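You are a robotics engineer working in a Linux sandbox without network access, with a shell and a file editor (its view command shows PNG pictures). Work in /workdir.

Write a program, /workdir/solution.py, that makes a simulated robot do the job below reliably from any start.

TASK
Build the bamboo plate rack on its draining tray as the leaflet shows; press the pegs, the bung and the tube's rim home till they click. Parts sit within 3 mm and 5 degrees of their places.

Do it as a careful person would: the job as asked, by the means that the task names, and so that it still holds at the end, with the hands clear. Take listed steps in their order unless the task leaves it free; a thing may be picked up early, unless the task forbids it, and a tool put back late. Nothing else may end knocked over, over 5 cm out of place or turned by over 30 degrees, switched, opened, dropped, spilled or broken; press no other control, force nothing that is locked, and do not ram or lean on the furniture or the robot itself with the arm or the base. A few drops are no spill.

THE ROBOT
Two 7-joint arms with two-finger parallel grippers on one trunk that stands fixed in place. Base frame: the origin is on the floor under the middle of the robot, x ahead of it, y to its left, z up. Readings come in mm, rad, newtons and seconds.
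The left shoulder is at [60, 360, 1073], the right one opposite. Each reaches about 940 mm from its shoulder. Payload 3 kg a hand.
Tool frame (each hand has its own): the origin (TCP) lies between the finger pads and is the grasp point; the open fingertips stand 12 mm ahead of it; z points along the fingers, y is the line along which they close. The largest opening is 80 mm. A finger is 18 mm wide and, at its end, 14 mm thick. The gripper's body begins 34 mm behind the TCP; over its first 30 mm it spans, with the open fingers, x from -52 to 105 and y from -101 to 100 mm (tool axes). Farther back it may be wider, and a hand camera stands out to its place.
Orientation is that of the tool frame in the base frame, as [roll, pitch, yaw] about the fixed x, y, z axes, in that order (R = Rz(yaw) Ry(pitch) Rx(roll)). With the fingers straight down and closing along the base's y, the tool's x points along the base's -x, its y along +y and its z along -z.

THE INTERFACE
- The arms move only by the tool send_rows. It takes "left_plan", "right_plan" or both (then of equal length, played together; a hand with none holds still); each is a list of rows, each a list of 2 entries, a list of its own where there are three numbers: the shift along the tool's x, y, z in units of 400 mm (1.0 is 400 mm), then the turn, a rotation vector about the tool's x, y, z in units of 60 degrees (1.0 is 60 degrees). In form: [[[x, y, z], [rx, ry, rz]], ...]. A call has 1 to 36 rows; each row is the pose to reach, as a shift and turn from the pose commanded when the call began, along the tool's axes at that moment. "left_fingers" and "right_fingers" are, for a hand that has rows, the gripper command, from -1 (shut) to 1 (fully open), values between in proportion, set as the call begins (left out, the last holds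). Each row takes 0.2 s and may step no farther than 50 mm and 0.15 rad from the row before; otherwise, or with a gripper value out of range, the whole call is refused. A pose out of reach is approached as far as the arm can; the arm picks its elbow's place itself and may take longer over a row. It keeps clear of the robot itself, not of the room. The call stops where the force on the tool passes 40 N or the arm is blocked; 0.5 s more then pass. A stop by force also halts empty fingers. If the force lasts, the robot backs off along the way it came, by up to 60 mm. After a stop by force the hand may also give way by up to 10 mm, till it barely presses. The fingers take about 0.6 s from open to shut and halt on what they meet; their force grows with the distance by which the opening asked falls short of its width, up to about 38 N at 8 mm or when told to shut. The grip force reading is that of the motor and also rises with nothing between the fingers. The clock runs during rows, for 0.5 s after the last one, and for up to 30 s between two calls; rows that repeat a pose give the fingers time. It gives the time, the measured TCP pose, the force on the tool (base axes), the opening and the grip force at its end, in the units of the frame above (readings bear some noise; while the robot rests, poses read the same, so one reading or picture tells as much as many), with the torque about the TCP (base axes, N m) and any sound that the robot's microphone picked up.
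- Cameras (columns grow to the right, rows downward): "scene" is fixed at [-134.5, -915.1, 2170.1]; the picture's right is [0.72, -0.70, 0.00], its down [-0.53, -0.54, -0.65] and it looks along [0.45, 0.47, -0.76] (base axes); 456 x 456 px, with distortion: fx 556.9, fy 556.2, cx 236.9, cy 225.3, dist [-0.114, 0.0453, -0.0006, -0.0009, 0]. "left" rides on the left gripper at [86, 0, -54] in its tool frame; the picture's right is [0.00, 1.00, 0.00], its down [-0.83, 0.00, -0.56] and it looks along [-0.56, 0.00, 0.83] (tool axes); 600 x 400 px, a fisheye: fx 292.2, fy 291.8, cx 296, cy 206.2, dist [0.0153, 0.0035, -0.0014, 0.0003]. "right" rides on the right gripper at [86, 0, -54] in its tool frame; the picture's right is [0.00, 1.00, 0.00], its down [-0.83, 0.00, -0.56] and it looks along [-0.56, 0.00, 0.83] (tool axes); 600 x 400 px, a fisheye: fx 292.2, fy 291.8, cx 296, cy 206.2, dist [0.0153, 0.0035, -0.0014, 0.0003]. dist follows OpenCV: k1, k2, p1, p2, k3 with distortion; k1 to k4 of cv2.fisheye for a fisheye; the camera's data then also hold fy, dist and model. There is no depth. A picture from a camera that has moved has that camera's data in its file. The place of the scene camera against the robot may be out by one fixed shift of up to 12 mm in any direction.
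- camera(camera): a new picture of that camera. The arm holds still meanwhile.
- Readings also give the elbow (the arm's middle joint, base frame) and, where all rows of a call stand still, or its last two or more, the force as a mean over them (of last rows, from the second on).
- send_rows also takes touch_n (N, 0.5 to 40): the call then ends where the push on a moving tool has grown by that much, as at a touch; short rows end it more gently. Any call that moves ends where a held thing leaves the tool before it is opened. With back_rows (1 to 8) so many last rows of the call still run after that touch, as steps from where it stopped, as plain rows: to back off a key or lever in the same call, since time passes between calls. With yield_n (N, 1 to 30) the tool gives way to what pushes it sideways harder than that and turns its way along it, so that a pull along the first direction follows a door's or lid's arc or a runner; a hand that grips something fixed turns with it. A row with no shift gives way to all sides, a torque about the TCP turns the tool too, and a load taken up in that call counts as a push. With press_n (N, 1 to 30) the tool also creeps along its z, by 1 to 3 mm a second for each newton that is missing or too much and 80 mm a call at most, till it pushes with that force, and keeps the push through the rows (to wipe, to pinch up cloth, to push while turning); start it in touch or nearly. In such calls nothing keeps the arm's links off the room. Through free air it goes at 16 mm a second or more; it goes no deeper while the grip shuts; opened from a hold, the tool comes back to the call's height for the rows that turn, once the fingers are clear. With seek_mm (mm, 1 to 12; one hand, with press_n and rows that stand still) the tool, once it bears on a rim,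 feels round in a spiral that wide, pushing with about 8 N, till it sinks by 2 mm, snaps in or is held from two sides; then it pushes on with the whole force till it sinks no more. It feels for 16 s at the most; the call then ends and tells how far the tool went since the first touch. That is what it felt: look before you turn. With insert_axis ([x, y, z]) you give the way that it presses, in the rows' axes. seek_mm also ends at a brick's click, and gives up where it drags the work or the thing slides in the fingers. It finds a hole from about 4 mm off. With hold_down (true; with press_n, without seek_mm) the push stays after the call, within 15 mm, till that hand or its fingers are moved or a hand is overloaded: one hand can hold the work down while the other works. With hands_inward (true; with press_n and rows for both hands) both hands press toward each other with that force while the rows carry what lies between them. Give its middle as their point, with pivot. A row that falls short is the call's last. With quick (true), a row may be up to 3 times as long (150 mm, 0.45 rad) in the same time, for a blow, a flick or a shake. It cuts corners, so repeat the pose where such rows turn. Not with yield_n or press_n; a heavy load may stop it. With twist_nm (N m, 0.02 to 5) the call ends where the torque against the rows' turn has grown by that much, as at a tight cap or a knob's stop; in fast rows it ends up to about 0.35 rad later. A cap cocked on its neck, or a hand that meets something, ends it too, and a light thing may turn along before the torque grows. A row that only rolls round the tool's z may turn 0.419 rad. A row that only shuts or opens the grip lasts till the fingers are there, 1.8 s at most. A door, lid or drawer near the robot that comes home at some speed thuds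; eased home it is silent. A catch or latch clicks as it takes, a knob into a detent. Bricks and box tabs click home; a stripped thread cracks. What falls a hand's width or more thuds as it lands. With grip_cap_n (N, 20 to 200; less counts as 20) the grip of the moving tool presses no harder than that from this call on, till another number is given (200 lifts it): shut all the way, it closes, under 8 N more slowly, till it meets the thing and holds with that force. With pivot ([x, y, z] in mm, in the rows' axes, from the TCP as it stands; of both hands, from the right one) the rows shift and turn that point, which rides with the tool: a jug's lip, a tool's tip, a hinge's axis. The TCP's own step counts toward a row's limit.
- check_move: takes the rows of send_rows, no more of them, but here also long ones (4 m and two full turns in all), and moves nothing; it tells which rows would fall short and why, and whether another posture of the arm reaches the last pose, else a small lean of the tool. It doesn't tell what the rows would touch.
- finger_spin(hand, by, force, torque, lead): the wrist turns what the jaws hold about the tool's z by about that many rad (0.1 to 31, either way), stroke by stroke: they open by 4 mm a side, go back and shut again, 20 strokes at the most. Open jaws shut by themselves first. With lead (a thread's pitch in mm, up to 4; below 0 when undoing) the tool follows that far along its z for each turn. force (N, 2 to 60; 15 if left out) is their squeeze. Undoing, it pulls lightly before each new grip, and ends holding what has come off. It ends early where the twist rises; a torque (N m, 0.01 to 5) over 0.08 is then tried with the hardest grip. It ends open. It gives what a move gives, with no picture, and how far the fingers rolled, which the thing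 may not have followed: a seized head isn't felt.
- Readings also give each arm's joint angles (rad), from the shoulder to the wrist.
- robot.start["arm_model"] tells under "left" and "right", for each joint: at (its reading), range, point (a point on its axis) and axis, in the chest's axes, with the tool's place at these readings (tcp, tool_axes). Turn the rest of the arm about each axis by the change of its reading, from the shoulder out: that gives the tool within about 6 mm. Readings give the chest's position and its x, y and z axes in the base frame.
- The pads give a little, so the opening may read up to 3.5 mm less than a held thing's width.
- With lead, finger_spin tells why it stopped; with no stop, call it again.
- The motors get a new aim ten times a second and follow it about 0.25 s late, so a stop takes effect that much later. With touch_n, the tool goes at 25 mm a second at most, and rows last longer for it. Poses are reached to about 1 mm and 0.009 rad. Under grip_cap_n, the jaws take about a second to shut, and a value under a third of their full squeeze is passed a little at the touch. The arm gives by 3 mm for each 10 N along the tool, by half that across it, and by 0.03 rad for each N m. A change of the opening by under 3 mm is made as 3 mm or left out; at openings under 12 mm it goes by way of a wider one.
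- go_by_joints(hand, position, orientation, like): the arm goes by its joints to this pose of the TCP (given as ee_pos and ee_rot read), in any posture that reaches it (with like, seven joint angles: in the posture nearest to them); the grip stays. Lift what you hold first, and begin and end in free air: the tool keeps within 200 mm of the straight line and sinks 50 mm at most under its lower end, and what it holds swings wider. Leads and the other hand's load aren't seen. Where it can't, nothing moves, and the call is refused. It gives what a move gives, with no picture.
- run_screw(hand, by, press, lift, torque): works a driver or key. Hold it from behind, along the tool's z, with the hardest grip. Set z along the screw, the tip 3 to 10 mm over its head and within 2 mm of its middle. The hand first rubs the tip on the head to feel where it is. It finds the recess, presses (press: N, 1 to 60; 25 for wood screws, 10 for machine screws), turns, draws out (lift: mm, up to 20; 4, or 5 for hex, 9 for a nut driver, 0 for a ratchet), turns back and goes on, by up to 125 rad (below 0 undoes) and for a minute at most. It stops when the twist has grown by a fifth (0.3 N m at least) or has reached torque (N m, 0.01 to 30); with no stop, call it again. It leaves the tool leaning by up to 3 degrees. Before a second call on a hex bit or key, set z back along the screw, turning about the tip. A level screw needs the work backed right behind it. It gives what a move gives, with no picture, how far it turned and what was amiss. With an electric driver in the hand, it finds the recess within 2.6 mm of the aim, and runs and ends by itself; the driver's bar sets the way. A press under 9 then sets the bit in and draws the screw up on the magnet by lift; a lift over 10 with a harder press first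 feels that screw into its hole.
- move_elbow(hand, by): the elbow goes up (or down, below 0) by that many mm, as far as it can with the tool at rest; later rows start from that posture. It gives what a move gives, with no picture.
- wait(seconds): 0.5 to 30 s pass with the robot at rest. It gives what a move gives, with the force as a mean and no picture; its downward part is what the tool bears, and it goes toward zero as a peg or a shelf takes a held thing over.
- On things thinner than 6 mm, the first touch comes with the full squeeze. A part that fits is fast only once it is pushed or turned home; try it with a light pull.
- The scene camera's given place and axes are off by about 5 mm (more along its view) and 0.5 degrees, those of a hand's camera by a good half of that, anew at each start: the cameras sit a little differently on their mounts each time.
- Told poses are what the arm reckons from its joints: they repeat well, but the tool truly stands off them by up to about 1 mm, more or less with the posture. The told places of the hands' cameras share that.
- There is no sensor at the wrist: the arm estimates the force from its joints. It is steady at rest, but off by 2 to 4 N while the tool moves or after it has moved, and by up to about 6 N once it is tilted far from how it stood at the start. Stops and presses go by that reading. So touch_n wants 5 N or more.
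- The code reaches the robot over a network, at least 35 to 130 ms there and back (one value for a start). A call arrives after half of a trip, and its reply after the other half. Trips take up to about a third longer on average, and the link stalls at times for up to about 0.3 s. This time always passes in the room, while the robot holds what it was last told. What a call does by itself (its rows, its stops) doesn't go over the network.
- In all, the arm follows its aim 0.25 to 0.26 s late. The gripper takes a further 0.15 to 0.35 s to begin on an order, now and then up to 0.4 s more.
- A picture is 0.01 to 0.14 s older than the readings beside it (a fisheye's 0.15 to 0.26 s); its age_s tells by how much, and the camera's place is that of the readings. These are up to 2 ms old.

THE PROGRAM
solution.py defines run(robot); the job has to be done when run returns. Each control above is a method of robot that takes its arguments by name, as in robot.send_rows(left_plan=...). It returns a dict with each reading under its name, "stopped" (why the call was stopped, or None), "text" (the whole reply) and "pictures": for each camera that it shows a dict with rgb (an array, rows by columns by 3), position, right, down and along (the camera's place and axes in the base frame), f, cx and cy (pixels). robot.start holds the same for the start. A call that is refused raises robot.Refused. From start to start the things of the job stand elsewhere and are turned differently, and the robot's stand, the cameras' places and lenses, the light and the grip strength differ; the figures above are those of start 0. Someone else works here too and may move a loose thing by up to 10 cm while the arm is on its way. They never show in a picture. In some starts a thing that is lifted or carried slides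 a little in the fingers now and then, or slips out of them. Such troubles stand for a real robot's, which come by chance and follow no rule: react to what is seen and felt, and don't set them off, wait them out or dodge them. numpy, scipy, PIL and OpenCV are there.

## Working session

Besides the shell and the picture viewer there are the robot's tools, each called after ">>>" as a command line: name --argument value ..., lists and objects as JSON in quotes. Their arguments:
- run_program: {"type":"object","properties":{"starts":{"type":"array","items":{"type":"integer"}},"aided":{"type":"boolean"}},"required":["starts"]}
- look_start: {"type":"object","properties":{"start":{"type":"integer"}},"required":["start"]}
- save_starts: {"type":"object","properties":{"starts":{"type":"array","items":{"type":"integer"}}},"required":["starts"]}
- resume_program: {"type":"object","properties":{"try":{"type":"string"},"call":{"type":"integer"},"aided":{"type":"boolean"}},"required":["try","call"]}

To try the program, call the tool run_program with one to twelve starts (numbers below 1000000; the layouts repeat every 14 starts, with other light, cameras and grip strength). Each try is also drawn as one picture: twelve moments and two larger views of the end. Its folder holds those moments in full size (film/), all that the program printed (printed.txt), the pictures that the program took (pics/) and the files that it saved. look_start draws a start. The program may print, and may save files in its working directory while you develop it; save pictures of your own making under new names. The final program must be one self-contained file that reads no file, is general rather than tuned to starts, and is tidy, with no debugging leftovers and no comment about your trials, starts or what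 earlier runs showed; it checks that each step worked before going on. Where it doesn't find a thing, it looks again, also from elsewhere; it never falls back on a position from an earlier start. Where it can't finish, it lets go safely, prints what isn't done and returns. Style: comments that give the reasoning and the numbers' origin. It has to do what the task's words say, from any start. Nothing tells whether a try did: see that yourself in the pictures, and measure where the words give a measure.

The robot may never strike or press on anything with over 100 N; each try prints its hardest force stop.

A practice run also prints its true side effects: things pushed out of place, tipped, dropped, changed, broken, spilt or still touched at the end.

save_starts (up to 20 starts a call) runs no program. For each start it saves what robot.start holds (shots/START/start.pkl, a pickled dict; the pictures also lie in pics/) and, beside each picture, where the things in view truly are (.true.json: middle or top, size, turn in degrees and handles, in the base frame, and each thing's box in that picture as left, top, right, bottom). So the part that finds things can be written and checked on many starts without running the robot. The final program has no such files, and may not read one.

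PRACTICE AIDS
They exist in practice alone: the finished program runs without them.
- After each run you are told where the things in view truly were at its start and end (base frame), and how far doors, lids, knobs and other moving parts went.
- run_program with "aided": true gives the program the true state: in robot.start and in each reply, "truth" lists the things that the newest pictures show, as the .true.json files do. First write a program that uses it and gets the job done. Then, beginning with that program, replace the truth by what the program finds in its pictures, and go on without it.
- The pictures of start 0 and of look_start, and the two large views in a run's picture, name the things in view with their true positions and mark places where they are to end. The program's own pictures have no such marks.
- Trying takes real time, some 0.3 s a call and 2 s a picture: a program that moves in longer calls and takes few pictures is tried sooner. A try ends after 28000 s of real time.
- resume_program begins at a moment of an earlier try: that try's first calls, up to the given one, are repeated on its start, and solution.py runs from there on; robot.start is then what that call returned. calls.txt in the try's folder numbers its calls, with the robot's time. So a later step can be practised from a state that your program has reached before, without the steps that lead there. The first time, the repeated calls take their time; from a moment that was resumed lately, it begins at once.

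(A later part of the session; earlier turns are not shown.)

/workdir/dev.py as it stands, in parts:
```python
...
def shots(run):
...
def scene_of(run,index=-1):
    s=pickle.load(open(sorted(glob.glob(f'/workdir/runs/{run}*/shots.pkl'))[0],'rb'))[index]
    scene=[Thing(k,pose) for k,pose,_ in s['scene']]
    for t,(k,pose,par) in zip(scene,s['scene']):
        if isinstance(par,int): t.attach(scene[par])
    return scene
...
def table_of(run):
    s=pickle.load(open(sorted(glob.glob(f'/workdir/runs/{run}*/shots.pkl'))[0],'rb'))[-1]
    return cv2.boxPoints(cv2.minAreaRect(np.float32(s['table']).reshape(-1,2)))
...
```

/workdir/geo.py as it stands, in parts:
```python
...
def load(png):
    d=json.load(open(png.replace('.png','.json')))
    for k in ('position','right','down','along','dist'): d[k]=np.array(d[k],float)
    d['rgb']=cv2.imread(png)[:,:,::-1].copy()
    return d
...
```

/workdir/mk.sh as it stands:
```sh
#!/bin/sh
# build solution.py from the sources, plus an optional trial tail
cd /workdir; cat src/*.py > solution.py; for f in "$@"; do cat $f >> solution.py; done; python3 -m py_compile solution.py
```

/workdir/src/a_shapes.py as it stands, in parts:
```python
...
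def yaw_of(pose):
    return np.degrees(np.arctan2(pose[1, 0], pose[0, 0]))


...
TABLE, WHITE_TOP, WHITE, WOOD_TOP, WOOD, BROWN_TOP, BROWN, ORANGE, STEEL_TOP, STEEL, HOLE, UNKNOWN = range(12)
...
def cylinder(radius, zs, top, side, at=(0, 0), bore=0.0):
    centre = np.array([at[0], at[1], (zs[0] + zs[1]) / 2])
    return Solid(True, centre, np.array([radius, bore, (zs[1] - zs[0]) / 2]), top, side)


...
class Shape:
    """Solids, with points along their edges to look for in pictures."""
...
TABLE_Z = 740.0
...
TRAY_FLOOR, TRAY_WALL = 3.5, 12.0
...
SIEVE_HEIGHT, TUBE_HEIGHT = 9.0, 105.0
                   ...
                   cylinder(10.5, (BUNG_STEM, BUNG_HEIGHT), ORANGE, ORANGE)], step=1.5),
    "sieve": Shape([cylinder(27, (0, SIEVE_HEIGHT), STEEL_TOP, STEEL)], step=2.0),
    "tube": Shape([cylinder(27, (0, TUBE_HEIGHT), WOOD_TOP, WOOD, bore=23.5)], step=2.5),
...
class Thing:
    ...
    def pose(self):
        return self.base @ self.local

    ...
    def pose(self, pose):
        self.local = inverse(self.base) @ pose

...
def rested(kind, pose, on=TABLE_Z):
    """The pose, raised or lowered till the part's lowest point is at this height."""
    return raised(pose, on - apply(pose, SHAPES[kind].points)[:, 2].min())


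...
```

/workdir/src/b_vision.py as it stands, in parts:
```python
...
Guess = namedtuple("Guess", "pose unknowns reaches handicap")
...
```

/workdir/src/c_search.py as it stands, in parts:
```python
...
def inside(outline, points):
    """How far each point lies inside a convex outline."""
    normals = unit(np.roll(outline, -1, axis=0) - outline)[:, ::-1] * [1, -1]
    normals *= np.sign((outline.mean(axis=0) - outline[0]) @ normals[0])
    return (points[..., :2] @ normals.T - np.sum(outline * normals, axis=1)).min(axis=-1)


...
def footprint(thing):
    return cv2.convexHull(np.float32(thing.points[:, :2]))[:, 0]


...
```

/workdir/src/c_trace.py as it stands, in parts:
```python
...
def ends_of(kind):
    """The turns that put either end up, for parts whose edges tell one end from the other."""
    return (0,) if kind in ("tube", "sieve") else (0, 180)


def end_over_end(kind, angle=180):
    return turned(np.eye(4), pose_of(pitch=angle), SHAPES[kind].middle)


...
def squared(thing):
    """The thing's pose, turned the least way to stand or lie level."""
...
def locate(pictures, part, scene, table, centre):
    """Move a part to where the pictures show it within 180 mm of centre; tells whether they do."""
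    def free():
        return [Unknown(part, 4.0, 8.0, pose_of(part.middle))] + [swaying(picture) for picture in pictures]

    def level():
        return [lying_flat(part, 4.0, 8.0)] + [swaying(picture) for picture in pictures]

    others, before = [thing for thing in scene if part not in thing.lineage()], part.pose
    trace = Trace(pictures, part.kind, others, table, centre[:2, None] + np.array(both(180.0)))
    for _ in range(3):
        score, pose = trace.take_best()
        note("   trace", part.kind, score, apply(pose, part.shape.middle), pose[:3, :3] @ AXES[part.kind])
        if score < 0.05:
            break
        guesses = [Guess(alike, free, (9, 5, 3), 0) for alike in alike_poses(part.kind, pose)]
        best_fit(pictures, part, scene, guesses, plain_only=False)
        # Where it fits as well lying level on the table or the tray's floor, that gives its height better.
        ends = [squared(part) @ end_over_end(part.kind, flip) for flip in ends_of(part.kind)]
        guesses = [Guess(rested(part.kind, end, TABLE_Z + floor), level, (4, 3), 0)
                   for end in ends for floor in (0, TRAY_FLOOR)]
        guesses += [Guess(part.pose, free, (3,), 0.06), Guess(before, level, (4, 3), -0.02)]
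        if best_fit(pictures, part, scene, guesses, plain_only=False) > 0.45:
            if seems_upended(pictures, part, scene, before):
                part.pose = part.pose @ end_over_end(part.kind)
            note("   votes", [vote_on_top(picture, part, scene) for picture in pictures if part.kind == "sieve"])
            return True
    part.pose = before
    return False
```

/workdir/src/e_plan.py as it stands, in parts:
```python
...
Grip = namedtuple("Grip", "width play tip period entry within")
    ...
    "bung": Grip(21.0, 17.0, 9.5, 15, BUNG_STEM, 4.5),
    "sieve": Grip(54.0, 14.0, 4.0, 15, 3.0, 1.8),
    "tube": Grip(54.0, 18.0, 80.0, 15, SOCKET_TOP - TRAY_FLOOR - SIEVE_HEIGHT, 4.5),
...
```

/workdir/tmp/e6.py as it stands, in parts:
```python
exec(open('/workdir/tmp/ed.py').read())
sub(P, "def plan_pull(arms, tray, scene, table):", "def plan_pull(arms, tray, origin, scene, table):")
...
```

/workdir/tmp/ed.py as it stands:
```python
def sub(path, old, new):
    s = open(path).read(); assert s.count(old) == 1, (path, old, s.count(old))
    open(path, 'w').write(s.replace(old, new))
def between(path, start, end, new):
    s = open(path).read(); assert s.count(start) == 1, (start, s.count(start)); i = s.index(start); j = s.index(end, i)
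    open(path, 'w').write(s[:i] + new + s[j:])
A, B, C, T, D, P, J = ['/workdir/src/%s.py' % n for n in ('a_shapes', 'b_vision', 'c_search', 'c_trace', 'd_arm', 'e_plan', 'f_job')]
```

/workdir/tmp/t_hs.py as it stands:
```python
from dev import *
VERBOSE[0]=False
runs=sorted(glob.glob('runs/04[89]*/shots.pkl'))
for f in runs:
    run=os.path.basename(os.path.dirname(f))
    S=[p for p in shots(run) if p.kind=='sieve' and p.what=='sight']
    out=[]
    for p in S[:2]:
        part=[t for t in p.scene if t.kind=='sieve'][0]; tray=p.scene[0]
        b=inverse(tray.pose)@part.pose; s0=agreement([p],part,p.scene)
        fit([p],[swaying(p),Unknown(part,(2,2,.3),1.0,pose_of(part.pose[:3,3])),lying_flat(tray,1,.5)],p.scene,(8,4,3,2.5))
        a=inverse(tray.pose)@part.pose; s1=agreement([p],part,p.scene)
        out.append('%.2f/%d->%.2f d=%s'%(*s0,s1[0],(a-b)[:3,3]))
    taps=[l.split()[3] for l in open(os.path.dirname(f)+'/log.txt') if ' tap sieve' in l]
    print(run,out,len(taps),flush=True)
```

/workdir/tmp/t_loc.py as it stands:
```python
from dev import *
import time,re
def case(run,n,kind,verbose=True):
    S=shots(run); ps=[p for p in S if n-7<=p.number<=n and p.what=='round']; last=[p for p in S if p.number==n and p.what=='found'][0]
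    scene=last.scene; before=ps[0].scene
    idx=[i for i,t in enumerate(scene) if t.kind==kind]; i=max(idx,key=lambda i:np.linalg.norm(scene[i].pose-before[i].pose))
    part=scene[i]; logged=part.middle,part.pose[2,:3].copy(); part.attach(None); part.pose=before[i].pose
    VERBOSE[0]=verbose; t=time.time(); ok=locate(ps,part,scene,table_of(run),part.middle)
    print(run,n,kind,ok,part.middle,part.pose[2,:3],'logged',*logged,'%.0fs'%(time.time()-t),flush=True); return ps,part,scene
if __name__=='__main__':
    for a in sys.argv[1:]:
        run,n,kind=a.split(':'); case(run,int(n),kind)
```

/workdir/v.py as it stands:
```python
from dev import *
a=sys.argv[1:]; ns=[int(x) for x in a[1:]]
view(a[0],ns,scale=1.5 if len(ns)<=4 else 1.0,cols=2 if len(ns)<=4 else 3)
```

```bash
cd /workdir; cat > tmp/e1.py <<'EOF'
exec(open('tmp/ed.py').read())
sub(A, '''Shape([cylinder(27, (0, SIEVE_HEIGHT), STEEL_TOP, STEEL)], step=2.0),''',
 '''Shape([cylinder(26.8, (1.6, SIEVE_HEIGHT), STEEL_TOP, STEEL), cylinder(25, (0, 1.6), STEEL, STEEL)], step=2.0),''')
sub(P, '"sieve": Grip(54.0, 14.0,', '"sieve": Grip(53.6, 14.4,')
EOF
python3 tmp/e1.py; for n in 396 422 440; do ./py tmp/t_loc.py 049_start99:$n:sieve 2>&1 | tail -2| cut -c1-400; done; ./py tmp/t_hs.py; grep -l "^found sieve" runs/0[2-4]*/log.txt
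```

```text
   votes (0.67 0.81 0.45 0.74)
049_start99 396 sieve True [ 740.23 -213.33  757.39] [-0.39  0.06  0.92] logged [ 758.95 -219.26  744.53] [-0. -0.  1.] 3s
   votes (0.57 0.54 0.76 0.91)
049_start99 422 sieve True [ 739.61 -213.88  759.07] [-0.42  0.27  0.86] logged [ 758.95 -219.26  744.53] [-0. -0.  1.] 3s
   votes (0.66 0.80 0.44 0.76)
049_start99 440 sieve True [ 740.28 -213.13  757.87] [-0.26  0.31  0.92] logged [ 758.95 -219.26  744.53] [-0. -0.  1.] 3s
048_start76 ['0.87/70->0.90 d=[ 0.07 -0.04  0.05]', '0.89/69->0.93 d=[ 0.01 -0.06  0.03]'] 0
048_start81 ['0.29/66->0.31 d=[0.25 0.05 0.01]', '0.14/70->0.59 d=[ 0.97 -0.98 -0.02]'] 0
048_start82 ['0.50/72->0.57 d=[-0.46 -0.11 -0.05]', '0.06/70->0.78 d=[-2.77 -1.03  0.01]'] 0
048_start83 ['0.60/62->1.00 d=[-0.84 -0.17 -0.06]', '0.71/64->0.99 d=[-0.69 -0.32 -0.07]'] 0
048_start84 ['0.15/60->0.78 d=[-3.86  0.57 -0.04]', '0.10/62->0.56 d=[-2.83  0.43 -0.02]'] 0
048_start85 ['0.48/60->1.00 d=[-0.72  0.12 -0.07]', '0.66/64->0.98 d=[-0.68 -0.09 -0.07]'] 0
048_start86 ['0.60/61->0.89 d=[-0.55  0.2  -0.04]', '0.91/64->0.92 d=[-0.41  0.01 -0.04]'] 0
048_start87 ['0.50/65->0.66 d=[ 0.15 -0.56 -0.02]', '0.80/65->0.82 d=[ 0.21 -0.19  0.08]'] 0
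048_start88 ['0.87/64->0.95 d=[-0.22  0.43  0.01]', '0.93/64->0.96 d=[-0.24  0.36 -0.  ]'] 0
048_start89 ['0.94/61->0.97 d=[-0.28  0.15 -0.01]', '0.95/64->0.97 d=[-0.12  0.39 -0.02]'] 0
048_start90 ['0.89/69->0.92 d=[-0.2  -0.25 -0.01]', '0.88/69->0.86 d=[-0.3  -0.19 -0.03]'] 0
049_start100 ['0.58/65->0.91 d=[-0.57  0.17 -0.02]', '0.61/65->0.96 d=[-0.6   0.02 -0.07]'] 0
049_start101 ['0.66/63->0.89 d=[-0.47  0.43 -0.07]', '0.61/66->0.97 d=[-0.7  -0.13 -0.08]'] 0
049_start102 ['0.85/56->0.86 d=[-0.09  0.18  0.01]', '0.84/64->0.84 d=[-0.02  0.03 -0.01]'] 0
049_start91 ['0.50/62->0.85 d=[ 0.89 -0.41 -0.  ]', '0.69/68->0.75 d=[-0.25 -0.38 -0.05]'] 0
049_start92 ['0.19/73->0.76 d=[-3.13  1.4   0.08]', '0.78/68->0.81 d=[-0.06  0.1   0.05]'] 0
049_start93 ['0.45/65->0.93 d=[0.78 1.02 0.12]', '0.51/64->0.90 d=[0.31 1.13 0.03]'] 0
049_start94 ['0.74/67->0.83 d=[-0.25 -0.06 -0.01]', '0.67/69->0.70 d=[-0.18 -0.19 -0.02]'] 0
049_start95 ['0.28/66->0.35 d=[ 0.53  0.07 -0.01]', '0.14/69->0.46 d=[ 0.87 -0.76 -0.01]'] 0
049_start96 ['0.62/67->0.62 d=[-0.05 -0.23 -0.03]', '0.08/66->0.76 d=[-2.58 -0.87  0.01]'] 0
049_start97 ['0.90/62->0.90 d=[-0.38  0.02 -0.01]', '0.78/63->1.00 d=[-0.5  -0.21 -0.07]'] 0
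049_start98 ['0.84/57->0.91 d=[0.21 0.01 0.03]', '0.38/56->0.75 d=[ 0.72 -0.41 -0.02]'] 0
049_start99 [] 0
runs/027_start0/log.txt
runs/027_start10/log.txt
runs/030_start14/log.txt
runs/030_start17/log.txt
runs/032_start16/log.txt
runs/032_start22/log.txt
runs/032_start24/log.txt
runs/032_start26/log.txt
runs/038_start54/log.txt
runs/039_start42/log.txt
runs/040_start55/log.txt
runs/040_start59/log.txt
runs/042_start54/log.txt
runs/043_start54/log.txt
runs/048_start83/log.txt
runs/048_start87/log.txt
runs/049_start92/log.txt
runs/049_start99/log.txt
```

```bash
cd /workdir; cat > tmp/t_locs.py <<'EOF'
from dev import *
exec(open('tmp/t_loc.py').read().split("if __name__")[0])
kind=sys.argv[1]
for f in sorted(glob.glob('runs/0[2-5]*/shots.pkl')):
    run=os.path.basename(os.path.dirname(f))
    if run<'027' or run=='049_start99': continue
    for s in pickle.load(open(f,'rb')):
        if s['what']=='found' and s['kind']==kind:
            try: case(run,s['number'],kind,False)
            except Exception as e: print(run,'ERR',e)
EOF
./py tmp/t_locs.py sieve
```

```text
027_start0 372 sieve True [ 922.81 -426.21  744.71] [0.01 0.   1.  ] logged [ 922.83 -426.23  744.5 ] [-0.  0.  1.] 2s
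027_start0 381 sieve True [ 922.79 -425.9   744.5 ] [-0.  0.  1.] logged [ 922.73 -425.93  744.5 ] [-0. -0.  1.] 2s
027_start0 396 sieve True [ 879.51 -416.55  744.5 ] [-0. -0.  1.] logged [ 879.44 -416.64  744.5 ] [-0. -0.  1.] 2s
027_start10 364 sieve False [ 851.31 -111.74  748.01] [ 0. -0.  1.] logged [ 851.23 -111.81  748.01] [ 0. -0.  1.] 8s
027_start10 390 sieve True [ 851.97 -110.98  748.01] [ 0. -0.  1.] logged [ 851.88 -111.64  748.01] [ 0. -0.  1.] 3s
027_start10 399 sieve False [ 851.88 -111.64  748.01] [ 0. -0.  1.] logged [ 851.25 -111.79  748.01] [ 0. -0.  1.] 7s
027_start10 425 sieve True [ 851.78 -110.93  748.01] [ 0. -0.  1.] logged [ 848.86 -108.79  755.09] [-0.56  0.    0.83] 3s
027_start10 436 sieve False [ 848.86 -108.79  755.09] [-0.56  0.    0.83] logged [ 848.86 -108.79  755.09] [-0.56  0.    0.83] 6s
027_start10 462 sieve True [ 851.5  -110.85  748.  ] [-0. -0.  1.] logged [ 848.75 -108.95  754.75] [-0.57 -0.03  0.82] 3s
027_start10 477 sieve False [ 851.43 -111.29  754.75] [-0.57 -0.03  0.82] logged [ 851.43 -111.29  754.75] [-0.57 -0.03  0.82] 7s
027_start10 503 sieve False [ 851.43 -111.29  754.75] [-0.57 -0.03  0.82] logged [ 851.43 -111.29  754.75] [-0.57 -0.03  0.82] 8s
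027_start10 512 sieve False [ 851.43 -111.29  754.75] [-0.57 -0.03  0.82] logged [ 851.43 -111.29  754.75] [-0.57 -0.03  0.82] 8s
027_start10 538 sieve True [ 851.19 -110.33  748.  ] [-0.  0.  1.] logged [ 851.43 -111.29  754.75] [-0.57 -0.03  0.82] 3s
027_start10 547 sieve False [ 851.43 -111.29  754.75] [-0.57 -0.03  0.82] logged [ 851.43 -111.29  754.75] [-0.57 -0.03  0.82] 8s
027_start10 573 sieve True [ 852.1  -111.07  748.  ] [-0.  0.  1.] logged [ 849.43 -108.06  755.33] [-0.56  0.02  0.83] 3s
030_start14 492 sieve True [ 923.99 -423.12  744.5 ] [-0.  0.  1.] logged [ 923.94 -423.12  744.5 ] [-0.  0.  1.] 2s
030_start14 507 sieve True [ 923.84 -423.4   744.5 ] [-0. -0.  1.] logged [ 923.79 -423.42  744.5 ] [-0. -0.  1.] 2s
030_start14 516 sieve True [ 924.03 -423.47  744.5 ] [-0. -0.  1.] logged [ 923.98 -423.47  744.5 ] [-0. -0.  1.] 2s
030_start14 525 sieve True [ 923.96 -423.3   744.5 ] [-0. -0.  1.] logged [ 923.9  -423.33  744.5 ] [-0. -0.  1.] 2s
030_start14 534 sieve True [ 923.87 -423.29  744.5 ] [-0. -0.  1.] logged [ 923.83 -423.29  744.5 ] [-0. -0.  1.] 2s
030_start14 543 sieve True [ 923.82 -423.33  744.5 ] [-0. -0.  1.] logged [ 923.78 -423.36  744.5 ] [-0. -0.  1.] 2s
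030_start17 616 sieve True [ 657.66 -437.05  744.5 ] [-0.  0.  1.] logged [ 657.65 -437.08  744.5 ] [-0.  0.  1.] 2s
032_start16 545 sieve True [ 710.26 -244.06  752.82] [-0.01  0.35  0.94] logged [ 725.97 -216.89  744.61] [-0.  0.  1.] 3s
032_start16 571 sieve True [ 710.33 -244.03  752.77] [0.02 0.35 0.94] logged [ 725.97 -216.89  744.61] [-0.  0.  1.] 3s
032_start16 580 sieve True [ 710.3  -243.95  753.27] [-0.27 -0.23  0.93] logged [ 725.97 -216.89  744.61] [-0.  0.  1.] 3s
032_start16 593 sieve True [ 710.43 -244.19  752.21] [0.02 0.35 0.94] logged [ 725.97 -216.89  744.61] [-0.  0.  1.] 2s
032_start16 619 sieve True [ 710.44 -243.41  753.26] [-0.25  0.24  0.94] logged [ 725.97 -216.89  744.61] [-0.  0.  1.] 3s
032_start16 628 sieve True [ 710.26 -244.17  752.68] [ 0.22 -0.27  0.94] logged [ 725.97 -216.89  744.61] [-0.  0.  1.] 2s
032_start16 654 sieve True [ 710.39 -244.14  753.03] [-0.27 -0.23  0.94] logged [ 725.97 -216.89  744.61] [-0.  0.  1.] 3s
032_start16 663 sieve True [ 710.34 -245.53  755.53] [-0.51  0.02  0.86] logged [ 725.97 -216.89  744.61] [-0.  0.  1.] 2s
032_start16 690 sieve True [ 710.09 -243.8   753.03] [-0.24  0.24  0.94] logged [ 725.97 -216.89  744.61] [-0.  0.  1.] 3s
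032_start16 699 sieve True [ 710.47 -244.09  752.85] [-0.27 -0.23  0.94] logged [ 725.97 -216.89  744.61] [-0.  0.  1.] 3s
032_start16 725 sieve True [ 710.02 -243.35  752.56] [0.01 0.34 0.94] logged [ 725.97 -216.89  744.61] [-0.  0.  1.] 3s
032_start22 781 sieve True [ 736.32 -194.24  774.08] [ 0.6  -0.16 -0.78] logged [ 732.89 -197.32  744.6 ] [-0. -0.  1.] 3s
032_start22 807 sieve True [ 735.55 -194.69  774.71] [ 0.63 -0.03 -0.78] logged [ 732.89 -197.32  744.6 ] [-0. -0.  1.] 3s
032_start22 816 sieve True [ 736.44 -194.3   773.93] [ 0.57  0.26 -0.78] logged [ 732.89 -197.32  744.6 ] [-0. -0.  1.] 3s
032_start22 842 sieve True [ 735.88 -194.34  774.98] [ 0.63  0.03 -0.78] logged [ 732.89 -197.32  744.6 ] [-0. -0.  1.] 3s
032_start22 851 sieve True [ 736.45 -194.22  774.32] [ 0.57  0.25 -0.78] logged [ 732.89 -197.32  744.6 ] [-0. -0.  1.] 3s
032_start22 877 sieve True [ 735.64 -193.74  775.71] [ 0.63  0.03 -0.78] logged [ 732.89 -197.32  744.6 ] [-0. -0.  1.] 3s
032_start22 886 sieve True [ 736.39 -194.28  774.02] [ 0.57  0.25 -0.78] logged [ 732.89 -197.32  744.6 ] [-0. -0.  1.] 3s
032_start22 912 sieve True [ 736.24 -195.06  774.19] [ 0.63  0.03 -0.78] logged [ 732.89 -197.32  744.6 ] [-0. -0.  1.] 3s
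032_start22 921 sieve True [ 736.52 -194.19  774.21] [ 0.57  0.26 -0.78] logged [ 735.97 -195.14  775.76] [-0.66  0.08  0.74] 3s
032_start22 930 sieve True [ 736.43 -194.29  774.39] [ 0.6  -0.16 -0.78] logged [ 736.15 -194.54  775.76] [-0.66  0.08  0.74] 3s
032_start24 505 sieve True [ 723.09 -302.99  755.15] [-0.32 -0.28  0.9 ] logged [ 723.1  -303.29  755.06] [-0.46  0.04  0.89] 2s
032_start26 536 sieve True [ 895.75 -380.42  744.5 ] [0. 0. 1.] logged [ 895.7  -380.47  744.5 ] [ 0. -0. -1.] 2s
032_start26 549 sieve True [ 877.17 -364.79  744.5 ] [-0. -0.  1.] logged [ 876.98 -364.85  744.5 ] [ 0. -0. -1.] 2s
032_start26 562 sieve True [ 853.05 -355.6   744.5 ] [-0. -0.  1.] logged [ 852.9  -355.67  744.5 ] [ 0. -0. -1.] 2s
032_start26 575 sieve True [ 864.52 -334.03  744.5 ] [-0. -0.  1.] logged [ 864.37 -334.05  744.5 ] [ 0. -0. -1.] 2s
032_start26 588 sieve True [ 852.92 -313.07  744.5 ] [-0. -0.  1.] logged [ 852.76 -313.11  744.5 ] [ 0. -0. -1.] 2s
032_start26 601 sieve True [ 829.11 -304.21  744.5 ] [-0. -0.  1.] logged [ 828.96 -304.28  744.5 ] [ 0. -0. -1.] 2s
032_start26 616 sieve True [ 806.28 -296.16  744.5 ] [-0. -0.  1.] logged [ 806.12 -296.15  744.5 ] [ 0. -0. -1.] 2s
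032_start26 631 sieve True [ 781.98 -295.33  744.5 ] [-0.  0.  1.] logged [ 781.95 -295.37  744.5 ] [ 0. -0. -1.] 2s
032_start26 646 sieve True [ 807.23 -296.78  744.5 ] [-0. -0.  1.] logged [ 807.02 -296.79  744.5 ] [ 0. -0. -1.] 3s
032_start26 661 sieve True [ 782.8  -296.27  744.5 ] [-0. -0.  1.] logged [ 782.77 -296.32  744.5 ] [ 0. -0. -1.] 3s
032_start26 676 sieve True [ 807.32 -296.97  744.5 ] [-0. -0.  1.] logged [ 807.19 -296.96  744.5 ] [ 0. -0. -1.] 3s
032_start26 691 sieve True [ 781.8  -297.21  748.  ] [-0. -0.  1.] logged [ 782.07 -297.3   744.5 ] [ 0. -0. -1.] 3s
032_start26 706 sieve True [ 806.62 -297.61  744.5 ] [-0. -0.  1.] logged [ 806.47 -297.63  744.5 ] [ 0. -0. -1.] 3s
032_start26 721 sieve True [ 781.91 -297.71  744.5 ] [-0. -0.  1.] logged [ 781.74 -297.73  744.5 ] [ 0. -0. -1.] 3s
032_start26 736 sieve True [ 805.73 -298.11  744.5 ] [-0. -0.  1.] logged [ 805.58 -298.14  744.5 ] [ 0. -0. -1.] 2s
038_start54 462 sieve True [764.32 -39.75 744.5 ] [ 0.  0. -1.] logged [764.33 -39.7  744.5 ] [-0. -0.  1.] 3s
039_start42 381 sieve True [ 681.99 -335.84  759.32] [-0.02  0.    1.  ] logged [ 681.96 -335.98  758.68] [0.   0.01 1.  ] 3s
040_start55 367 sieve True [ 649.88 -330.58  744.5 ] [-0. -0.  1.] logged [ 649.92 -330.59  744.5 ] [0. 0. 1.] 2s
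040_start59 499 sieve True [ 643.  -472.4  744.5] [0. 0. 1.] logged [ 643.01 -472.36  744.5 ] [0. 0. 1.] 2s
042_start54 470 sieve True [764.1  -39.65 744.5 ] [-0. -0. -1.] logged [764.02 -39.66 744.5 ] [-0. -0. -1.] 3s
043_start54 470 sieve True [764.04 -39.58 744.5 ] [-0. -0. -1.] logged [763.97 -39.57 744.5 ] [-0. -0. -1.] 3s
043_start54 500 sieve True [667.68 -70.49 766.78] [-1. -0.  0.] logged [667.12 -70.64 766.98] [ 1.  0. -0.] 3s
043_start54 523 sieve True [660.3  -79.48 744.5 ] [ 0. -0.  1.] logged [660.24 -79.54 744.5 ] [-0.  0.  1.] 3s
048_start83 490 sieve True [ 620.8 -478.2  744.5] [-0.  0.  1.] logged [ 620.76 -478.22  744.5 ] [-0.  0.  1.] 2s
048_start87 378 sieve True [ 644.9 -567.6  744.5] [0. 0. 1.] logged [ 644.89 -567.58  744.5 ] [-0. -0.  1.] 2s
049_start92 355 sieve True [ 710.61 -406.38  744.5 ] [-0. -0.  1.] logged [ 710.61 -406.35  744.5 ] [-0.  0.  1.] 2s
```

```bash
cd /workdir; cat > tmp/e1.py <<'EOF'
exec(open('tmp/ed.py').read())
sub(T, '''        ends = [squared(part) @ end_over_end(part.kind, flip) for flip in ends_of(part.kind)]
        guesses = [Guess(rested(part.kind, end, TABLE_Z + floor), level, (4, 3), 0)
                   for end in ends for floor in (0, TRAY_FLOOR)]
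''', '''        on_tray = any(thing.kind == "tray" and inside(footprint(thing), part.middle) > 0 for thing in others)
        ends = [squared(part) @ end_over_end(part.kind, flip) for flip in ends_of(part.kind)]
        guesses = [Guess(rested(part.kind, end, TABLE_Z + on_tray * TRAY_FLOOR), level, (4, 3), 0) for end in ends]
''')
EOF
python3 tmp/e1.py; ./mk.sh tmp/log.py; cat st; cat lg
```

```text
#!/usr/bin/env python3
"""one line per run: taps per part, troubles"""
import sys,glob,re
for a in sys.argv[1:]:
  for f in sorted(glob.glob(f'/workdir/runs/{a}*/log.txt')):
    out=[];cur=None
    for l in open(f):
        w=l.split()
        if not w: continue
        if w[0]=='plan': cur=[w[1][:2]+w[2][0].upper()+('' if l.strip().endswith('True') else '>rest')]; out.append(cur)
        elif cur is None: 
            if w[0] in('TROUBLE','pull'): out.append([l.strip()[:60]])
        elif w[0]=='tap': cur.append('%.1f'%float(w[2]))
        elif w[0]=='pressed' and w[4]!='0': cur.append('!%s'%w[2])
        elif w[0]=='pressed' and w[1] in('sieve','foot','rail'): cur.append('poke'+w[3])
        elif w[0]=='sought': cur.append('~'+w[2])
        elif w[0]=='DROP': cur.append('DROP')
        elif w[0]=='poked': cur.append('poke'+w[1])
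        elif w[0]=='down': cur.append('down'+w[2])
        elif w[0]=='placed': cur.append('(%.1f %s)'%(float(w[2]),w[-2]))
        elif w[0]=='held' and abs(float(re.sub(r'[\[\](]',' ',l).split()[5]))>3.5: cur.append('SLID'+re.sub(r'[\[\](]',' ',l).split()[5])
        elif w[0]=='TROUBLE': cur.append('<'+' '.join(w[1:])+'>')
        elif w[0]=='found': cur.append('{'+re.sub(r'\s+',' ',('' if 'False' not in l else 'LOST ')+l[l.index('['):].strip())+'}')
        elif w[0]=='pull': cur.append('PULL')
        elif w[0]=="drag": cur.append("DRAG"+re.sub(r"\s+"," ",l[4:].strip()))
        elif w[0]=='Traceback': cur.append('CRASH')
    print(f.split('/')[-2],re.sub(r'( \| pe[LR] 1[12]\.\d [4-7]\.\d !15)+',lambda m:' | pe*%d'%m.group(0).count('pe'),' | '.join(' '.join(c) for c in out).replace(' slipped out of the fingers',' slip').replace('the ','')))
#!/bin/sh
# compact log of a run
grep -v '^   #.*gap[0-9.]* $' /workdir/runs/$1*/log.txt | sed 's/^[^:]*log.txt://; s/stopped in row/row/; s/ ([a-z]* hand)//; s/  */ /g; s/\[ /[/g' | cut -c1-${2:-210}
```

>>> run_program --starts '[99,83,84,103,104,105]'

```text
start 99: the program ran to its end; ended at 1041 s after 453 calls; force stops 0; side effects: none; picture: runs/050_start99/film.png
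truly, at the start (base frame, mm): draining tray middle [749.0, -100.0, 751.0], turned -88.0 degrees; rack foot middle [597.0, 28.0, 752.0], turned -105.0 degrees; rack rail middle [793.0, 184.0, 751.0], turned -8.0 degrees; rack foot middle [735.0, 126.0, 752.0], turned 2.0 degrees; rack rail middle [888.0, 377.0, 751.0], turned -147.0 degrees; drain sieve middle [562.0, -290.0, 744.0], turned -8.0 degrees; chopstick tube middle [705.0, -525.0, 792.0], turned -17.0 degrees; rack peg middle [684.0, -311.0, 784.0], turned -95.0 degrees; rack peg middle [728.0, -315.0, 784.0], turned -95.0 degrees; rack peg middle [772.0, -318.0, 784.0], turned -95.0 degrees; rack peg middle [816.0, -322.0, 784.0], turned -95.0 degrees; rack peg middle [860.0, -326.0, 784.0], turned -95.0 degrees; rack peg middle [681.0, -355.0, 784.0], turned -95.0 degrees; rack peg middle [725.0, -359.0, 784.0], turned -95.0 degrees; rack peg middle [769.0, -362.0, 784.0], turned -95.0 degrees; rack peg middle [812.0, -366.0, 784.0], turned -95.0 degrees
truly, at the end (base frame, mm): draining tray middle [754.0, -98.0, 751.0], turned -88.0 degrees; rack foot middle [755.0, -156.0, 756.0], turned -178.0 degrees; rack rail middle [790.0, -59.0, 765.0], turned -88.0 degrees; rack foot middle [748.0, 36.0, 756.0], turned 2.0 degrees; rack rail middle [713.0, -60.0, 765.0], turned 92.0 degrees; drain sieve middle [792.0, -218.0, 748.0], turned -3.0 degrees; chopstick tube middle [791.0, -218.0, 805.0], turned -20.0 degrees; rack peg middle [787.0, 13.0, 804.0], turned -59.0 degrees; rack peg middle [788.0, -23.0, 804.0], turned -103.0 degrees; rack peg middle [714.0, -60.0, 804.0], turned -88.0 degrees; rack peg middle [712.0, -24.0, 804.0], turned -103.0 degrees; rack peg middle [792.0, -130.0, 804.0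], turned 62.0 degrees; rack peg middle [716.0, -132.0, 804.0], turned -88.0 degrees; rack peg middle [715.0, -96.0, 804.0], turned -87.0 degrees; rack peg middle [790.0, -58.0, 804.0], turned -103.0 degrees; rack peg middle [791.0, -94.0, 804.0], turned -103.0 degrees
The rack is built.

start 83: the program ran to its end; ended at 1182 s after 521 calls; force stops 0; side effects: none; picture: runs/050_start83/film.png
truly, at the start (base frame, mm): draining tray middle [747.0, -4.0, 751.0], turned -88.0 degrees; rack foot middle [750.0, 208.0, 752.0], turned 10.0 degrees; rack rail middle [821.0, 347.0, 751.0], turned -5.0 degrees; rack foot middle [875.0, 280.0, 752.0], turned 7.0 degrees; rack rail middle [674.0, 502.0, 751.0], turned 146.0 degrees; drain sieve middle [586.0, -444.0, 744.0], turned -50.0 degrees; chopstick tube middle [769.0, -429.0, 792.0], turned -165.0 degrees; rack peg middle [685.0, -287.0, 784.0], turned -76.0 degrees; rack peg middle [728.0, -276.0, 784.0], turned -76.0 degrees; rack peg middle [771.0, -266.0, 784.0], turned -76.0 degrees; rack peg middle [813.0, -255.0, 784.0], turned -76.0 degrees; rack peg middle [856.0, -245.0, 784.0], turned -76.0 degrees; rack peg middle [696.0, -330.0, 784.0], turned -76.0 degrees; rack peg middle [738.0, -319.0, 784.0], turned -76.0 degrees; rack peg middle [781.0, -309.0, 784.0], turned -76.0 degrees; rack peg middle [824.0, -298.0, 784.0], turned -76.0 degrees
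truly, at the end (base frame, mm): draining tray middle [749.0, -2.0, 751.0], turned -88.0 degrees; rack foot middle [743.0, 132.0, 756.0], turned 3.0 degrees; rack rail middle [709.0, 34.0, 765.0], turned -88.0 degrees; rack foot middle [751.0, -60.0, 756.0], turned 2.0 degrees; rack rail middle [785.0, 38.0, 765.0], turned 92.0 degrees; drain sieve middle [788.0, -122.0, 748.0], turned -51.0 degrees; chopstick tube middle [788.0, -122.0, 805.0], turned -165.0 degrees; rack peg middle [788.0, -34.0, 804.0], turned 3.0 degrees; rack peg middle [786.0, 2.0, 804.0], turned -27.0 degrees; rack peg middle [785.0, 38.0, 804.0], turned -43.0 degrees; rack peg middle [783.0, 74.0, 804.0], turned -43.0 degrees; rack peg middle [782.0, 110.0, 804.0], turned -43.0 degrees; rack peg middle [706.0, 106.0, 804.0], turned -73.0 degrees; rack peg middle [707.0, 70.0, 804.0], turned -73.0 degrees; rack peg middle [709.0, 34.0, 804.0], turned -57.0 degrees; rack peg middle [710.0, -2.0, 804.0], turned -57.0 degrees
The rack is built.

start 84: the program ran to its end; ended at 962 s after 416 calls; force stops 0; side effects: none; picture: runs/050_start84/film.png
truly, at the start (base frame, mm): draining tray middle [781.0, -101.0, 751.0], turned -109.0 degrees; rack foot middle [652.0, 159.0, 752.0], turned -179.0 degrees; rack rail middle [743.0, 415.0, 751.0], turned 12.0 degrees; rack foot middle [771.0, 211.0, 752.0], turned 169.0 degrees; rack rail middle [684.0, 320.0, 751.0], turned -165.0 degrees; drain sieve middle [923.0, -425.0, 744.0], turned 175.0 degrees; chopstick tube middle [851.0, -526.0, 792.0], turned 49.0 degrees; rack peg middle [651.0, -349.0, 784.0], turned -82.0 degrees; rack peg middle [694.0, -343.0, 784.0], turned -82.0 degrees; rack peg middle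 [738.0, -336.0, 784.0], turned -82.0 degrees; rack peg middle [781.0, -330.0, 784.0], turned -82.0 degrees; rack peg middle [825.0, -323.0, 784.0], turned -82.0 degrees; rack peg middle [657.0, -393.0, 784.0], turned -82.0 degrees; rack peg middle [701.0, -386.0, 784.0], turned -82.0 degrees; rack peg middle [744.0, -380.0, 784.0], turned -82.0 degrees; rack peg middle [788.0, -373.0, 784.0], turned -82.0 degrees
truly, at the end (base frame, mm): draining tray middle [782.0, -101.0, 751.0], turned -109.0 degrees; rack foot middle [824.0, 26.0, 756.0], turned 161.0 degrees; rack rail middle [756.0, -53.0, 765.0], turned -109.0 degrees; rack foot middle [762.0, -156.0, 756.0], turned 161.0 degrees; rack rail middle [829.0, -77.0, 765.0], turned -109.0 degrees; drain sieve middle [776.0, -227.0, 748.0], turned -39.0 degrees; chopstick tube middle [775.0, -227.0, 805.0], turned 45.0 degrees; rack peg middle [852.0, -9.0, 804.0], turned -3.0 degrees; rack peg middle [840.0, -43.0, 804.0], turned -48.0 degrees; rack peg middle [829.0, -77.0, 804.0], turned -64.0 degrees; rack peg middle [745.0, -87.0, 804.0], turned -77.0 degrees; rack peg middle [733.0, -121.0, 804.0], turned -79.0 degrees; rack peg middle [779.0, 16.0, 804.0], turned -78.0 degrees; rack peg middle [768.0, -19.0, 804.0], turned -79.0 degrees; rack peg middle [757.0, -52.0, 804.0], turned -80.0 degrees; rack peg middle [818.0, -111.0, 804.0], turned -79.0 degrees
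The rack is built.

start 103: the program ran to its end; ended at 1194 s after 530 calls; force stops 0; side effects: none; picture: runs/050_start103/film.png
truly, at the start (base frame, mm): draining tray middle [701.0, 44.0, 751.0], turned -97.0 degrees; rack foot middle [713.0, 278.0, 752.0], turned 1.0 degrees; rack rail middle [898.0, 141.0, 751.0], turned 104.0 degrees; rack foot middle [829.0, 367.0, 752.0], turned 19.0 degrees; rack rail middle [671.0, 472.0, 751.0], turned 68.0 degrees; drain sieve middle [564.0, -224.0, 744.0], turned 99.0 degrees; chopstick tube middle [744.0, -371.0, 792.0], turned 99.0 degrees; rack peg middle [664.0, -192.0, 784.0], turned -96.0 degrees; rack peg middle [707.0, -196.0, 784.0], turned -96.0 degrees; rack peg middle [751.0, -201.0, 784.0], turned -96.0 degrees; rack peg middle [795.0, -205.0, 784.0], turned -96.0 degrees; rack peg middle [839.0, -210.0, 784.0], turned -96.0 degrees; rack peg middle [659.0, -236.0, 784.0], turned -96.0 degrees; rack peg middle [703.0, -240.0, 784.0], turned -96.0 degrees; rack peg middle [747.0, -245.0, 784.0], turned -96.0 degrees; rack peg middle [791.0, -249.0, 784.0], turned -96.0 degrees
truly, at the end (base frame, mm): draining tray middle [702.0, 44.0, 751.0], turned -97.0 degrees; rack foot middle [719.0, 176.0, 756.0], turned -7.0 degrees; rack rail middle [668.0, 86.0, 765.0], turned -97.0 degrees; rack foot middle [694.0, -14.0, 756.0], turned -7.0 degrees; rack rail middle [744.0, 76.0, 765.0], turned 83.0 degrees; drain sieve middle [719.0, -81.0, 748.0], turned 93.0 degrees; chopstick tube middle [967.0, -152.0, 767.0], turned 178.0 degrees; rack peg middle [735.0, 5.0, 804.0], turned -68.0 degrees; rack peg middle [740.0, 41.0, 804.0], turned -96.0 degrees; rack peg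 middle [744.0, 76.0, 804.0], turned -52.0 degrees; rack peg middle [749.0, 112.0, 804.0], turned -52.0 degrees; rack peg middle [753.0, 148.0, 804.0], turned -67.0 degrees; rack peg middle [677.0, 157.0, 804.0], turned -98.0 degrees; rack peg middle [673.0, 122.0, 804.0], turned -112.0 degrees; rack peg middle [668.0, 86.0, 804.0], turned -82.0 degrees; rack peg middle [664.0, 50.0, 804.0], turned -82.0 degrees
Not finished: no hand can take the tube.
Still to be fitted: 1 x tube, 1 x rim

start 104: the program ran to its end; ended at 1132 s after 475 calls; force stops 0; side effects: none; picture: runs/050_start104/film.png
truly, at the start (base frame, mm): draining tray middle [717.0, 95.0, 751.0], turned 15.0 degrees; rack foot middle [692.0, 317.0, 752.0], turned -13.0 degrees; rack rail middle [704.0, 440.0, 751.0], turned -4.0 degrees; rack foot middle [891.0, 282.0, 752.0], turned 21.0 degrees; rack rail middle [790.0, 563.0, 751.0], turned 30.0 degrees; drain sieve middle [742.0, -355.0, 744.0], turned 59.0 degrees; chopstick tube middle [579.0, -156.0, 792.0], turned 121.0 degrees; rack peg middle [681.0, -88.0, 784.0], turned -92.0 degrees; rack peg middle [725.0, -89.0, 784.0], turned -92.0 degrees; rack peg middle [769.0, -90.0, 784.0], turned -92.0 degrees; rack peg middle [813.0, -92.0, 784.0], turned -92.0 degrees; rack peg middle [857.0, -93.0, 784.0], turned -92.0 degrees; rack peg middle [680.0, -132.0, 784.0], turned -92.0 degrees; rack peg middle [724.0, -133.0, 784.0], turned -92.0 degrees; rack peg middle [768.0, -134.0, 784.0], turned -92.0 degrees; rack peg middle [812.0, -136.0, 784.0], turned -92.0 degrees
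truly, at the end (base frame, mm): draining tray middle [715.0, 101.0, 751.0], turned 16.0 degrees; rack foot middle [585.0, 64.0, 756.0], turned -74.0 degrees; rack rail middle [688.0, 53.0, 765.0], turned 16.0 degrees; rack foot middle [770.0, 116.0, 756.0], turned -74.0 degrees; rack rail middle [667.0, 126.0, 765.0], turned 16.0 degrees; chopstick tube middle [822.0, 167.0, 805.0], turned 123.0 degrees; rack peg middle [598.0, 106.0, 804.0], turned -89.0 degrees; rack peg middle [654.0, 43.0, 804.0], turned -87.0 degrees; rack peg middle [688.0, 53.0, 804.0], turned -89.0 degrees; rack peg middle [702.0, 136.0, 804.0], turned -74.0 degrees; rack peg middle [757.0, 73.0, 804.0], turned -89.0 degrees; rack peg middle [619.0, 33.0, 804.0], turned -44.0 degrees; rack peg middle [633.0, 117.0, 804.0], turned -89.0 degrees; rack peg middle [668.0, 127.0, 804.0], turned -89.0 degrees; rack peg middle [722.0, 63.0, 804.0], turned -88.0 degrees; rack peg middle [737.0, 146.0, 804.0], turned -74.0 degrees
The rack is built.

start 105: the program ran to its end; ended at 1098 s after 473 calls; force stops 0; side effects: none; picture: runs/050_start105/film.png
truly, at the start (base frame, mm): draining tray middle [788.0, -101.0, 751.0], turned -80.0 degrees; rack foot middle [735.0, 116.0, 752.0], turned 1.0 degrees; rack rail middle [760.0, 245.0, 751.0], turned 0.0 degrees; rack foot middle [669.0, 165.0, 752.0], turned -177.0 degrees; rack rail middle [781.0, 371.0, 751.0], turned 30.0 degrees; drain sieve middle [631.0, -367.0, 744.0], turned 140.0 degrees; chopstick tube middle [576.0, -459.0, 792.0], turned -38.0 degrees; rack peg middle [735.0, -370.0, 784.0], turned -81.0 degrees; rack peg middle [778.0, -363.0, 784.0], turned -81.0 degrees; rack peg middle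 [822.0, -356.0, 784.0], turned -81.0 degrees; rack peg middle [865.0, -349.0, 784.0], turned -81.0 degrees; rack peg middle [908.0, -342.0, 784.0], turned -81.0 degrees; rack peg middle [742.0, -413.0, 784.0], turned -81.0 degrees; rack peg middle [785.0, -406.0, 784.0], turned -81.0 degrees; rack peg middle [829.0, -399.0, 784.0], turned -81.0 degrees; rack peg middle [872.0, -392.0, 784.0], turned -81.0 degrees
truly, at the end (base frame, mm): draining tray middle [793.0, -137.0, 751.0], turned -92.0 degrees; rack foot middle [797.0, -3.0, 756.0], turned -2.0 degrees; rack rail middle [757.0, -99.0, 765.0], turned -92.0 degrees; rack foot middle [792.0, -195.0, 756.0], turned 178.0 degrees; rack rail middle [832.0, -100.0, 765.0], turned 88.0 degrees; chopstick tube middle [824.0, -260.0, 805.0], turned -38.0 degrees; rack peg middle [830.0, -172.0, 804.0], turned -61.0 degrees; rack peg middle [831.0, -136.0, 804.0], turned -75.0 degrees; rack peg middle [832.0, -100.0, 804.0], turned -46.0 degrees; rack peg middle [833.0, -64.0, 804.0], turned -46.0 degrees; rack peg middle [834.0, -28.0, 804.0], turned -61.0 degrees; rack peg middle [759.0, -27.0, 804.0], turned -76.0 degrees; rack peg middle [758.0, -62.0, 804.0], turned -77.0 degrees; rack peg middle [757.0, -98.0, 804.0], turned -77.0 degrees; rack peg middle [756.0, -135.0, 804.0], turned 59.0 degrees; rack peg middle [755.0, -171.0, 804.0], turned 43.0 degrees
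The rack is built.
```

```bash
cd /workdir; ./st 050 | sed -E 's/ poke-?[01]\.[0-9]+//g; s/ \([0-9. ]+\)//g' | cut -c1-1500; ./lg 050_start103 170 | grep -n "plan tube" | head -1
```

```text
050_start103 buL 7.9 2.7 !24 | foL 0.7 | foL <foot is not where it was> {[887.23 434.23 752. ] [0. 0. 1.] pic82} | foL 0.2 | raL 0.5 | raL 0.3 | peL 11.9 -0.3 | pe*4 | peR 12.0 10.0 ~0.69 !15 | peR 12.0 11.2 5.0 !15 | pe*3 | peR <peg slip> {[ 798.08 -147.86 746.49] [0.99 0.11 0. ] pic357} | peR>rest down-1.30 {[ 622.38 -442.79 746.49] [0.99 0.11 0. ] pic380} | peR>rest down0.61 {[ 620.65 -440.89 779.25] [-0. 0. 1.] pic403} | pe*1 | siR -0.6 | tuR <tube slip> {LOST [ 717.84 -125.78 792.56] [ 0. -0. 1.] pic456} {[ 968.55 -152.62 766.99] [1. 0. 0.] pic482} DRAGtube None <no hand can take tube> {[ 968.38 -152.69 766.99] [1. 0. 0.] pic491} DRAGtube None <no hand can take tube> {[ 968.41 -152.58 766.98] [1. 0. 0.] pic500} DRAGtube None <no hand can take tube> {[ 968.37 -152.23 766.98] [1. 0. 0.] pic509} DRAGtube None <no hand can take tube> {[ 968.39 -152.59 766.98] [1. 0. 0.] pic518} DRAGtube None <no hand can take tube> {[ 968.39 -152.59 766.98] [1. 0. 0.] pic527} DRAGtube None <no hand can take tube> CRASH
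050_start104 buR>rest down-0.68 | buL 2.8 !24 | foL 0.3 | foL 6.8 1.2 poke6.54 ~0.54 | raL 0.6 | raL 0.2 | peL 11.9 0.1 | pe*5 | peL 11.7 -0.2 | pe*2 | peR 12.0 10.6 ~0.70 !15 | pe*1 | peR 12.2 10.0 ~0.28 !15 | siR>rest down0.16 | siL -0.5 | tuL 9.3 9.8 0.6 | riR>rest down1.00 | riL 2.1 !24
050_start105 buR 2.8 !24 | foL 4.7 4.8 6.4 4.2 0.3 | foR 5.3 0.8 poke6.04 ~0.64 | raL>rest down0.56 | raR <tray is not where it was> SLID-17.91 down-0.44 {[ 848.11 -120.87 751.25] [ 0. -0. 1.] pic146} PULL | raR 0.3 | raL 0.8 | peR 12.0 -0.2 | peR 14.3 11.9 6.4 !15 | pe*5 | peR 12.2 10.8 ~4.79 !15 | pe*3 | siR -0.4 | tuR 0.6 | riR 1.5 !24
050_start83 buR 7.5 3.1 !24 | foL 0.7 | foL 3.6 3.4 0.4 | raL 0.4 | raL <rail slip> {[811.26 303.19 751. ] [ 0. -1. -0.] pic145} | raL>rest <rail slip> {[812.11 305.38 751. ] [-0. 1. 0.] pic162} | raL>rest <rail slip> {[683.14 371.28 751. ] [ 0. -1. -0.] pic179} | raL>rest down-0.69 {[697.67 559.66 853. ] [-1. -0. -0.] pic201} | raL>rest SLID5.77 down-2.09 {[877.12 531.52 751.01] [ 0. -0. 1.] pic224} | raL 1.1 | peR 12.7 -0.2 | pe*1 | peR 17.6 12.2 5.5 !15 | pe*8 | siR 1.2 poke2.30 | tuR 0.5 | riR 2.1 !24
050_start84 buR 8.5 2.7 !24 | foL 0.2 | foL 0.8 | raL>rest down-0.57 | raR 0.2 | raL 0.1 | pe*7 | peR 11.9 10.4 ~0.46 !15 | pe*2 | siR -0.7 | tuR 0.7 | riR <rim is not where it was> {[ 544.54 -476. 746. ] [ 0. -0. 1.] pic395} | riR 1.8 !24
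050_start99 buR <bung is not where it was> {[ 547.59 -415.02 752.98] [-0.81 0.06 0.58] pic42} | buR>rest down1.65 {[ 579.23 -159.29 750. ] [0. 0. 1.] pic65} | buR 1.7 !24 | foL 0.3 | foR 0.2 | raL 0.9 | raL 0.7 | peR 11.7 10.3 ~0.90 !15 | pe*3 | peR 11.7 11.4 5.4 !15 | peR 11.8 -0.0 | pe*2 | peR 11.8 11.3 10.9 ~4.79 !15 | pe*2 | siR 1.0 | tuR 0.2 | riR 7.8 6.7 6.7 8.4 1.6 !24
492:plan tube right 0.00 [-0.87 -0. 0. ] [-7.28 0.01 -0. ] [0. 0. 92.] [719.08 -80.69 805.01] [-0. -0. 1.] True
```

```bash
cd /workdir; ./lg 050_start103 200 | sed -n 492,520p | grep -v fits | cut -c1-200; ./py -c "
from dev import *
s=scene_of('050_start103')
for t in s:
    if t.kind!='peg': print(t.kind,t.middle,t.pose[:3,2],yaw_of(t.pose))
print(table_of('050_start103'))
"; ./py v.py 050_start103 476 478 480 482
```

```text
plan tube right 0.00 [-0.87 -0. 0. ] [-7.28 0.01 -0. ] [0. 0. 92.] [719.08 -80.69 805.01] [-0. -0. 1.] True
refit tube True ([-0.42 0.78 -0. ] [-0. -0. -0.]) pic442
gripped 52.80 ([-0.06 -0.06 -0. ] [-0.03 0.11 -0.15])
 view (0.60 0.23) 24.00 64.93
 view (0.64 0.18) 11.05 61.97
 view (0.67 0.17) 11.00 75.45
 view (0.61 0.19) 11.21 98.07
 view (0.46 0.18) 24.00 116.76
 view (0.42 0.21) 24.00 119.96
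 view (0.42 0.20) 24.00 105.62
 view (0.54 0.22) 24.00 82.77
 #446 t1020.9 send r n20 p[717.8 -125.8 877.7] F[-0.9 -2.3 -0.6] q3=0.08 gap0.0 row 18: the held thing left the tool; the commanded pose is now the measured one
SLIPPED tube [717.84 -125.78 792.56]
TROUBLE the tube slipped out of the fingers
round view pic450
round view pic452
round view pic454
round view pic456
refit tray True ([0.55 1.32 0. ] [-0. -0. 0.06]) pic456
refit holder True ([0.17 0.02 0. ] [-0. 0. 0.02]) pic456
 trace tube -0.09 [870.18 -112.67 861.56] [-0.03 -1. 0.06]
found tube ((tube False)) [717.84 -125.78 792.56] [0. -0. 1.] pic456
round view pic476
round view pic478
round view pic480
round view pic482
tray [702.03  43.93 751.26] [0. 0. 1.] -97.21468067266365
leaflet [1076.44  -30.56  850.  ] [0. 0. 1.] 2.0
tube [ 968.39 -152.59  766.98] [-0.03 -1.    0.  ] -1.5577542381330067
holder [ 751.25 -225.23  747.51] [0. 0. 1.] -5.555841308134095
rail [668.54  85.85 764.52] [0. 0. 1.] 82.96491414661487
rail [744.18  76.43 764.51] [0. 0. 1.] 82.67133846285803
foot [718.94 176.53 755.5 ] [0. 0. 1.] -7.205437439362036
foot [695.26 -14.08 755.51] [0. 0. 1.] 172.72582973351624
bung [635.14 -70.58 753.02] [0. 0. 1.] -7.214681314035214
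rim [ 922.31 -263.53  746.  ] [ 0. -0.  1.] 23.79188364036114
sieve [720.44 -81.38 748.01] [0. 0. 1.] -7.214681314035188
[[ 512. -598.]
 [1098. -598.]
 [1098.  696.]
 [ 512.  696.]]
```

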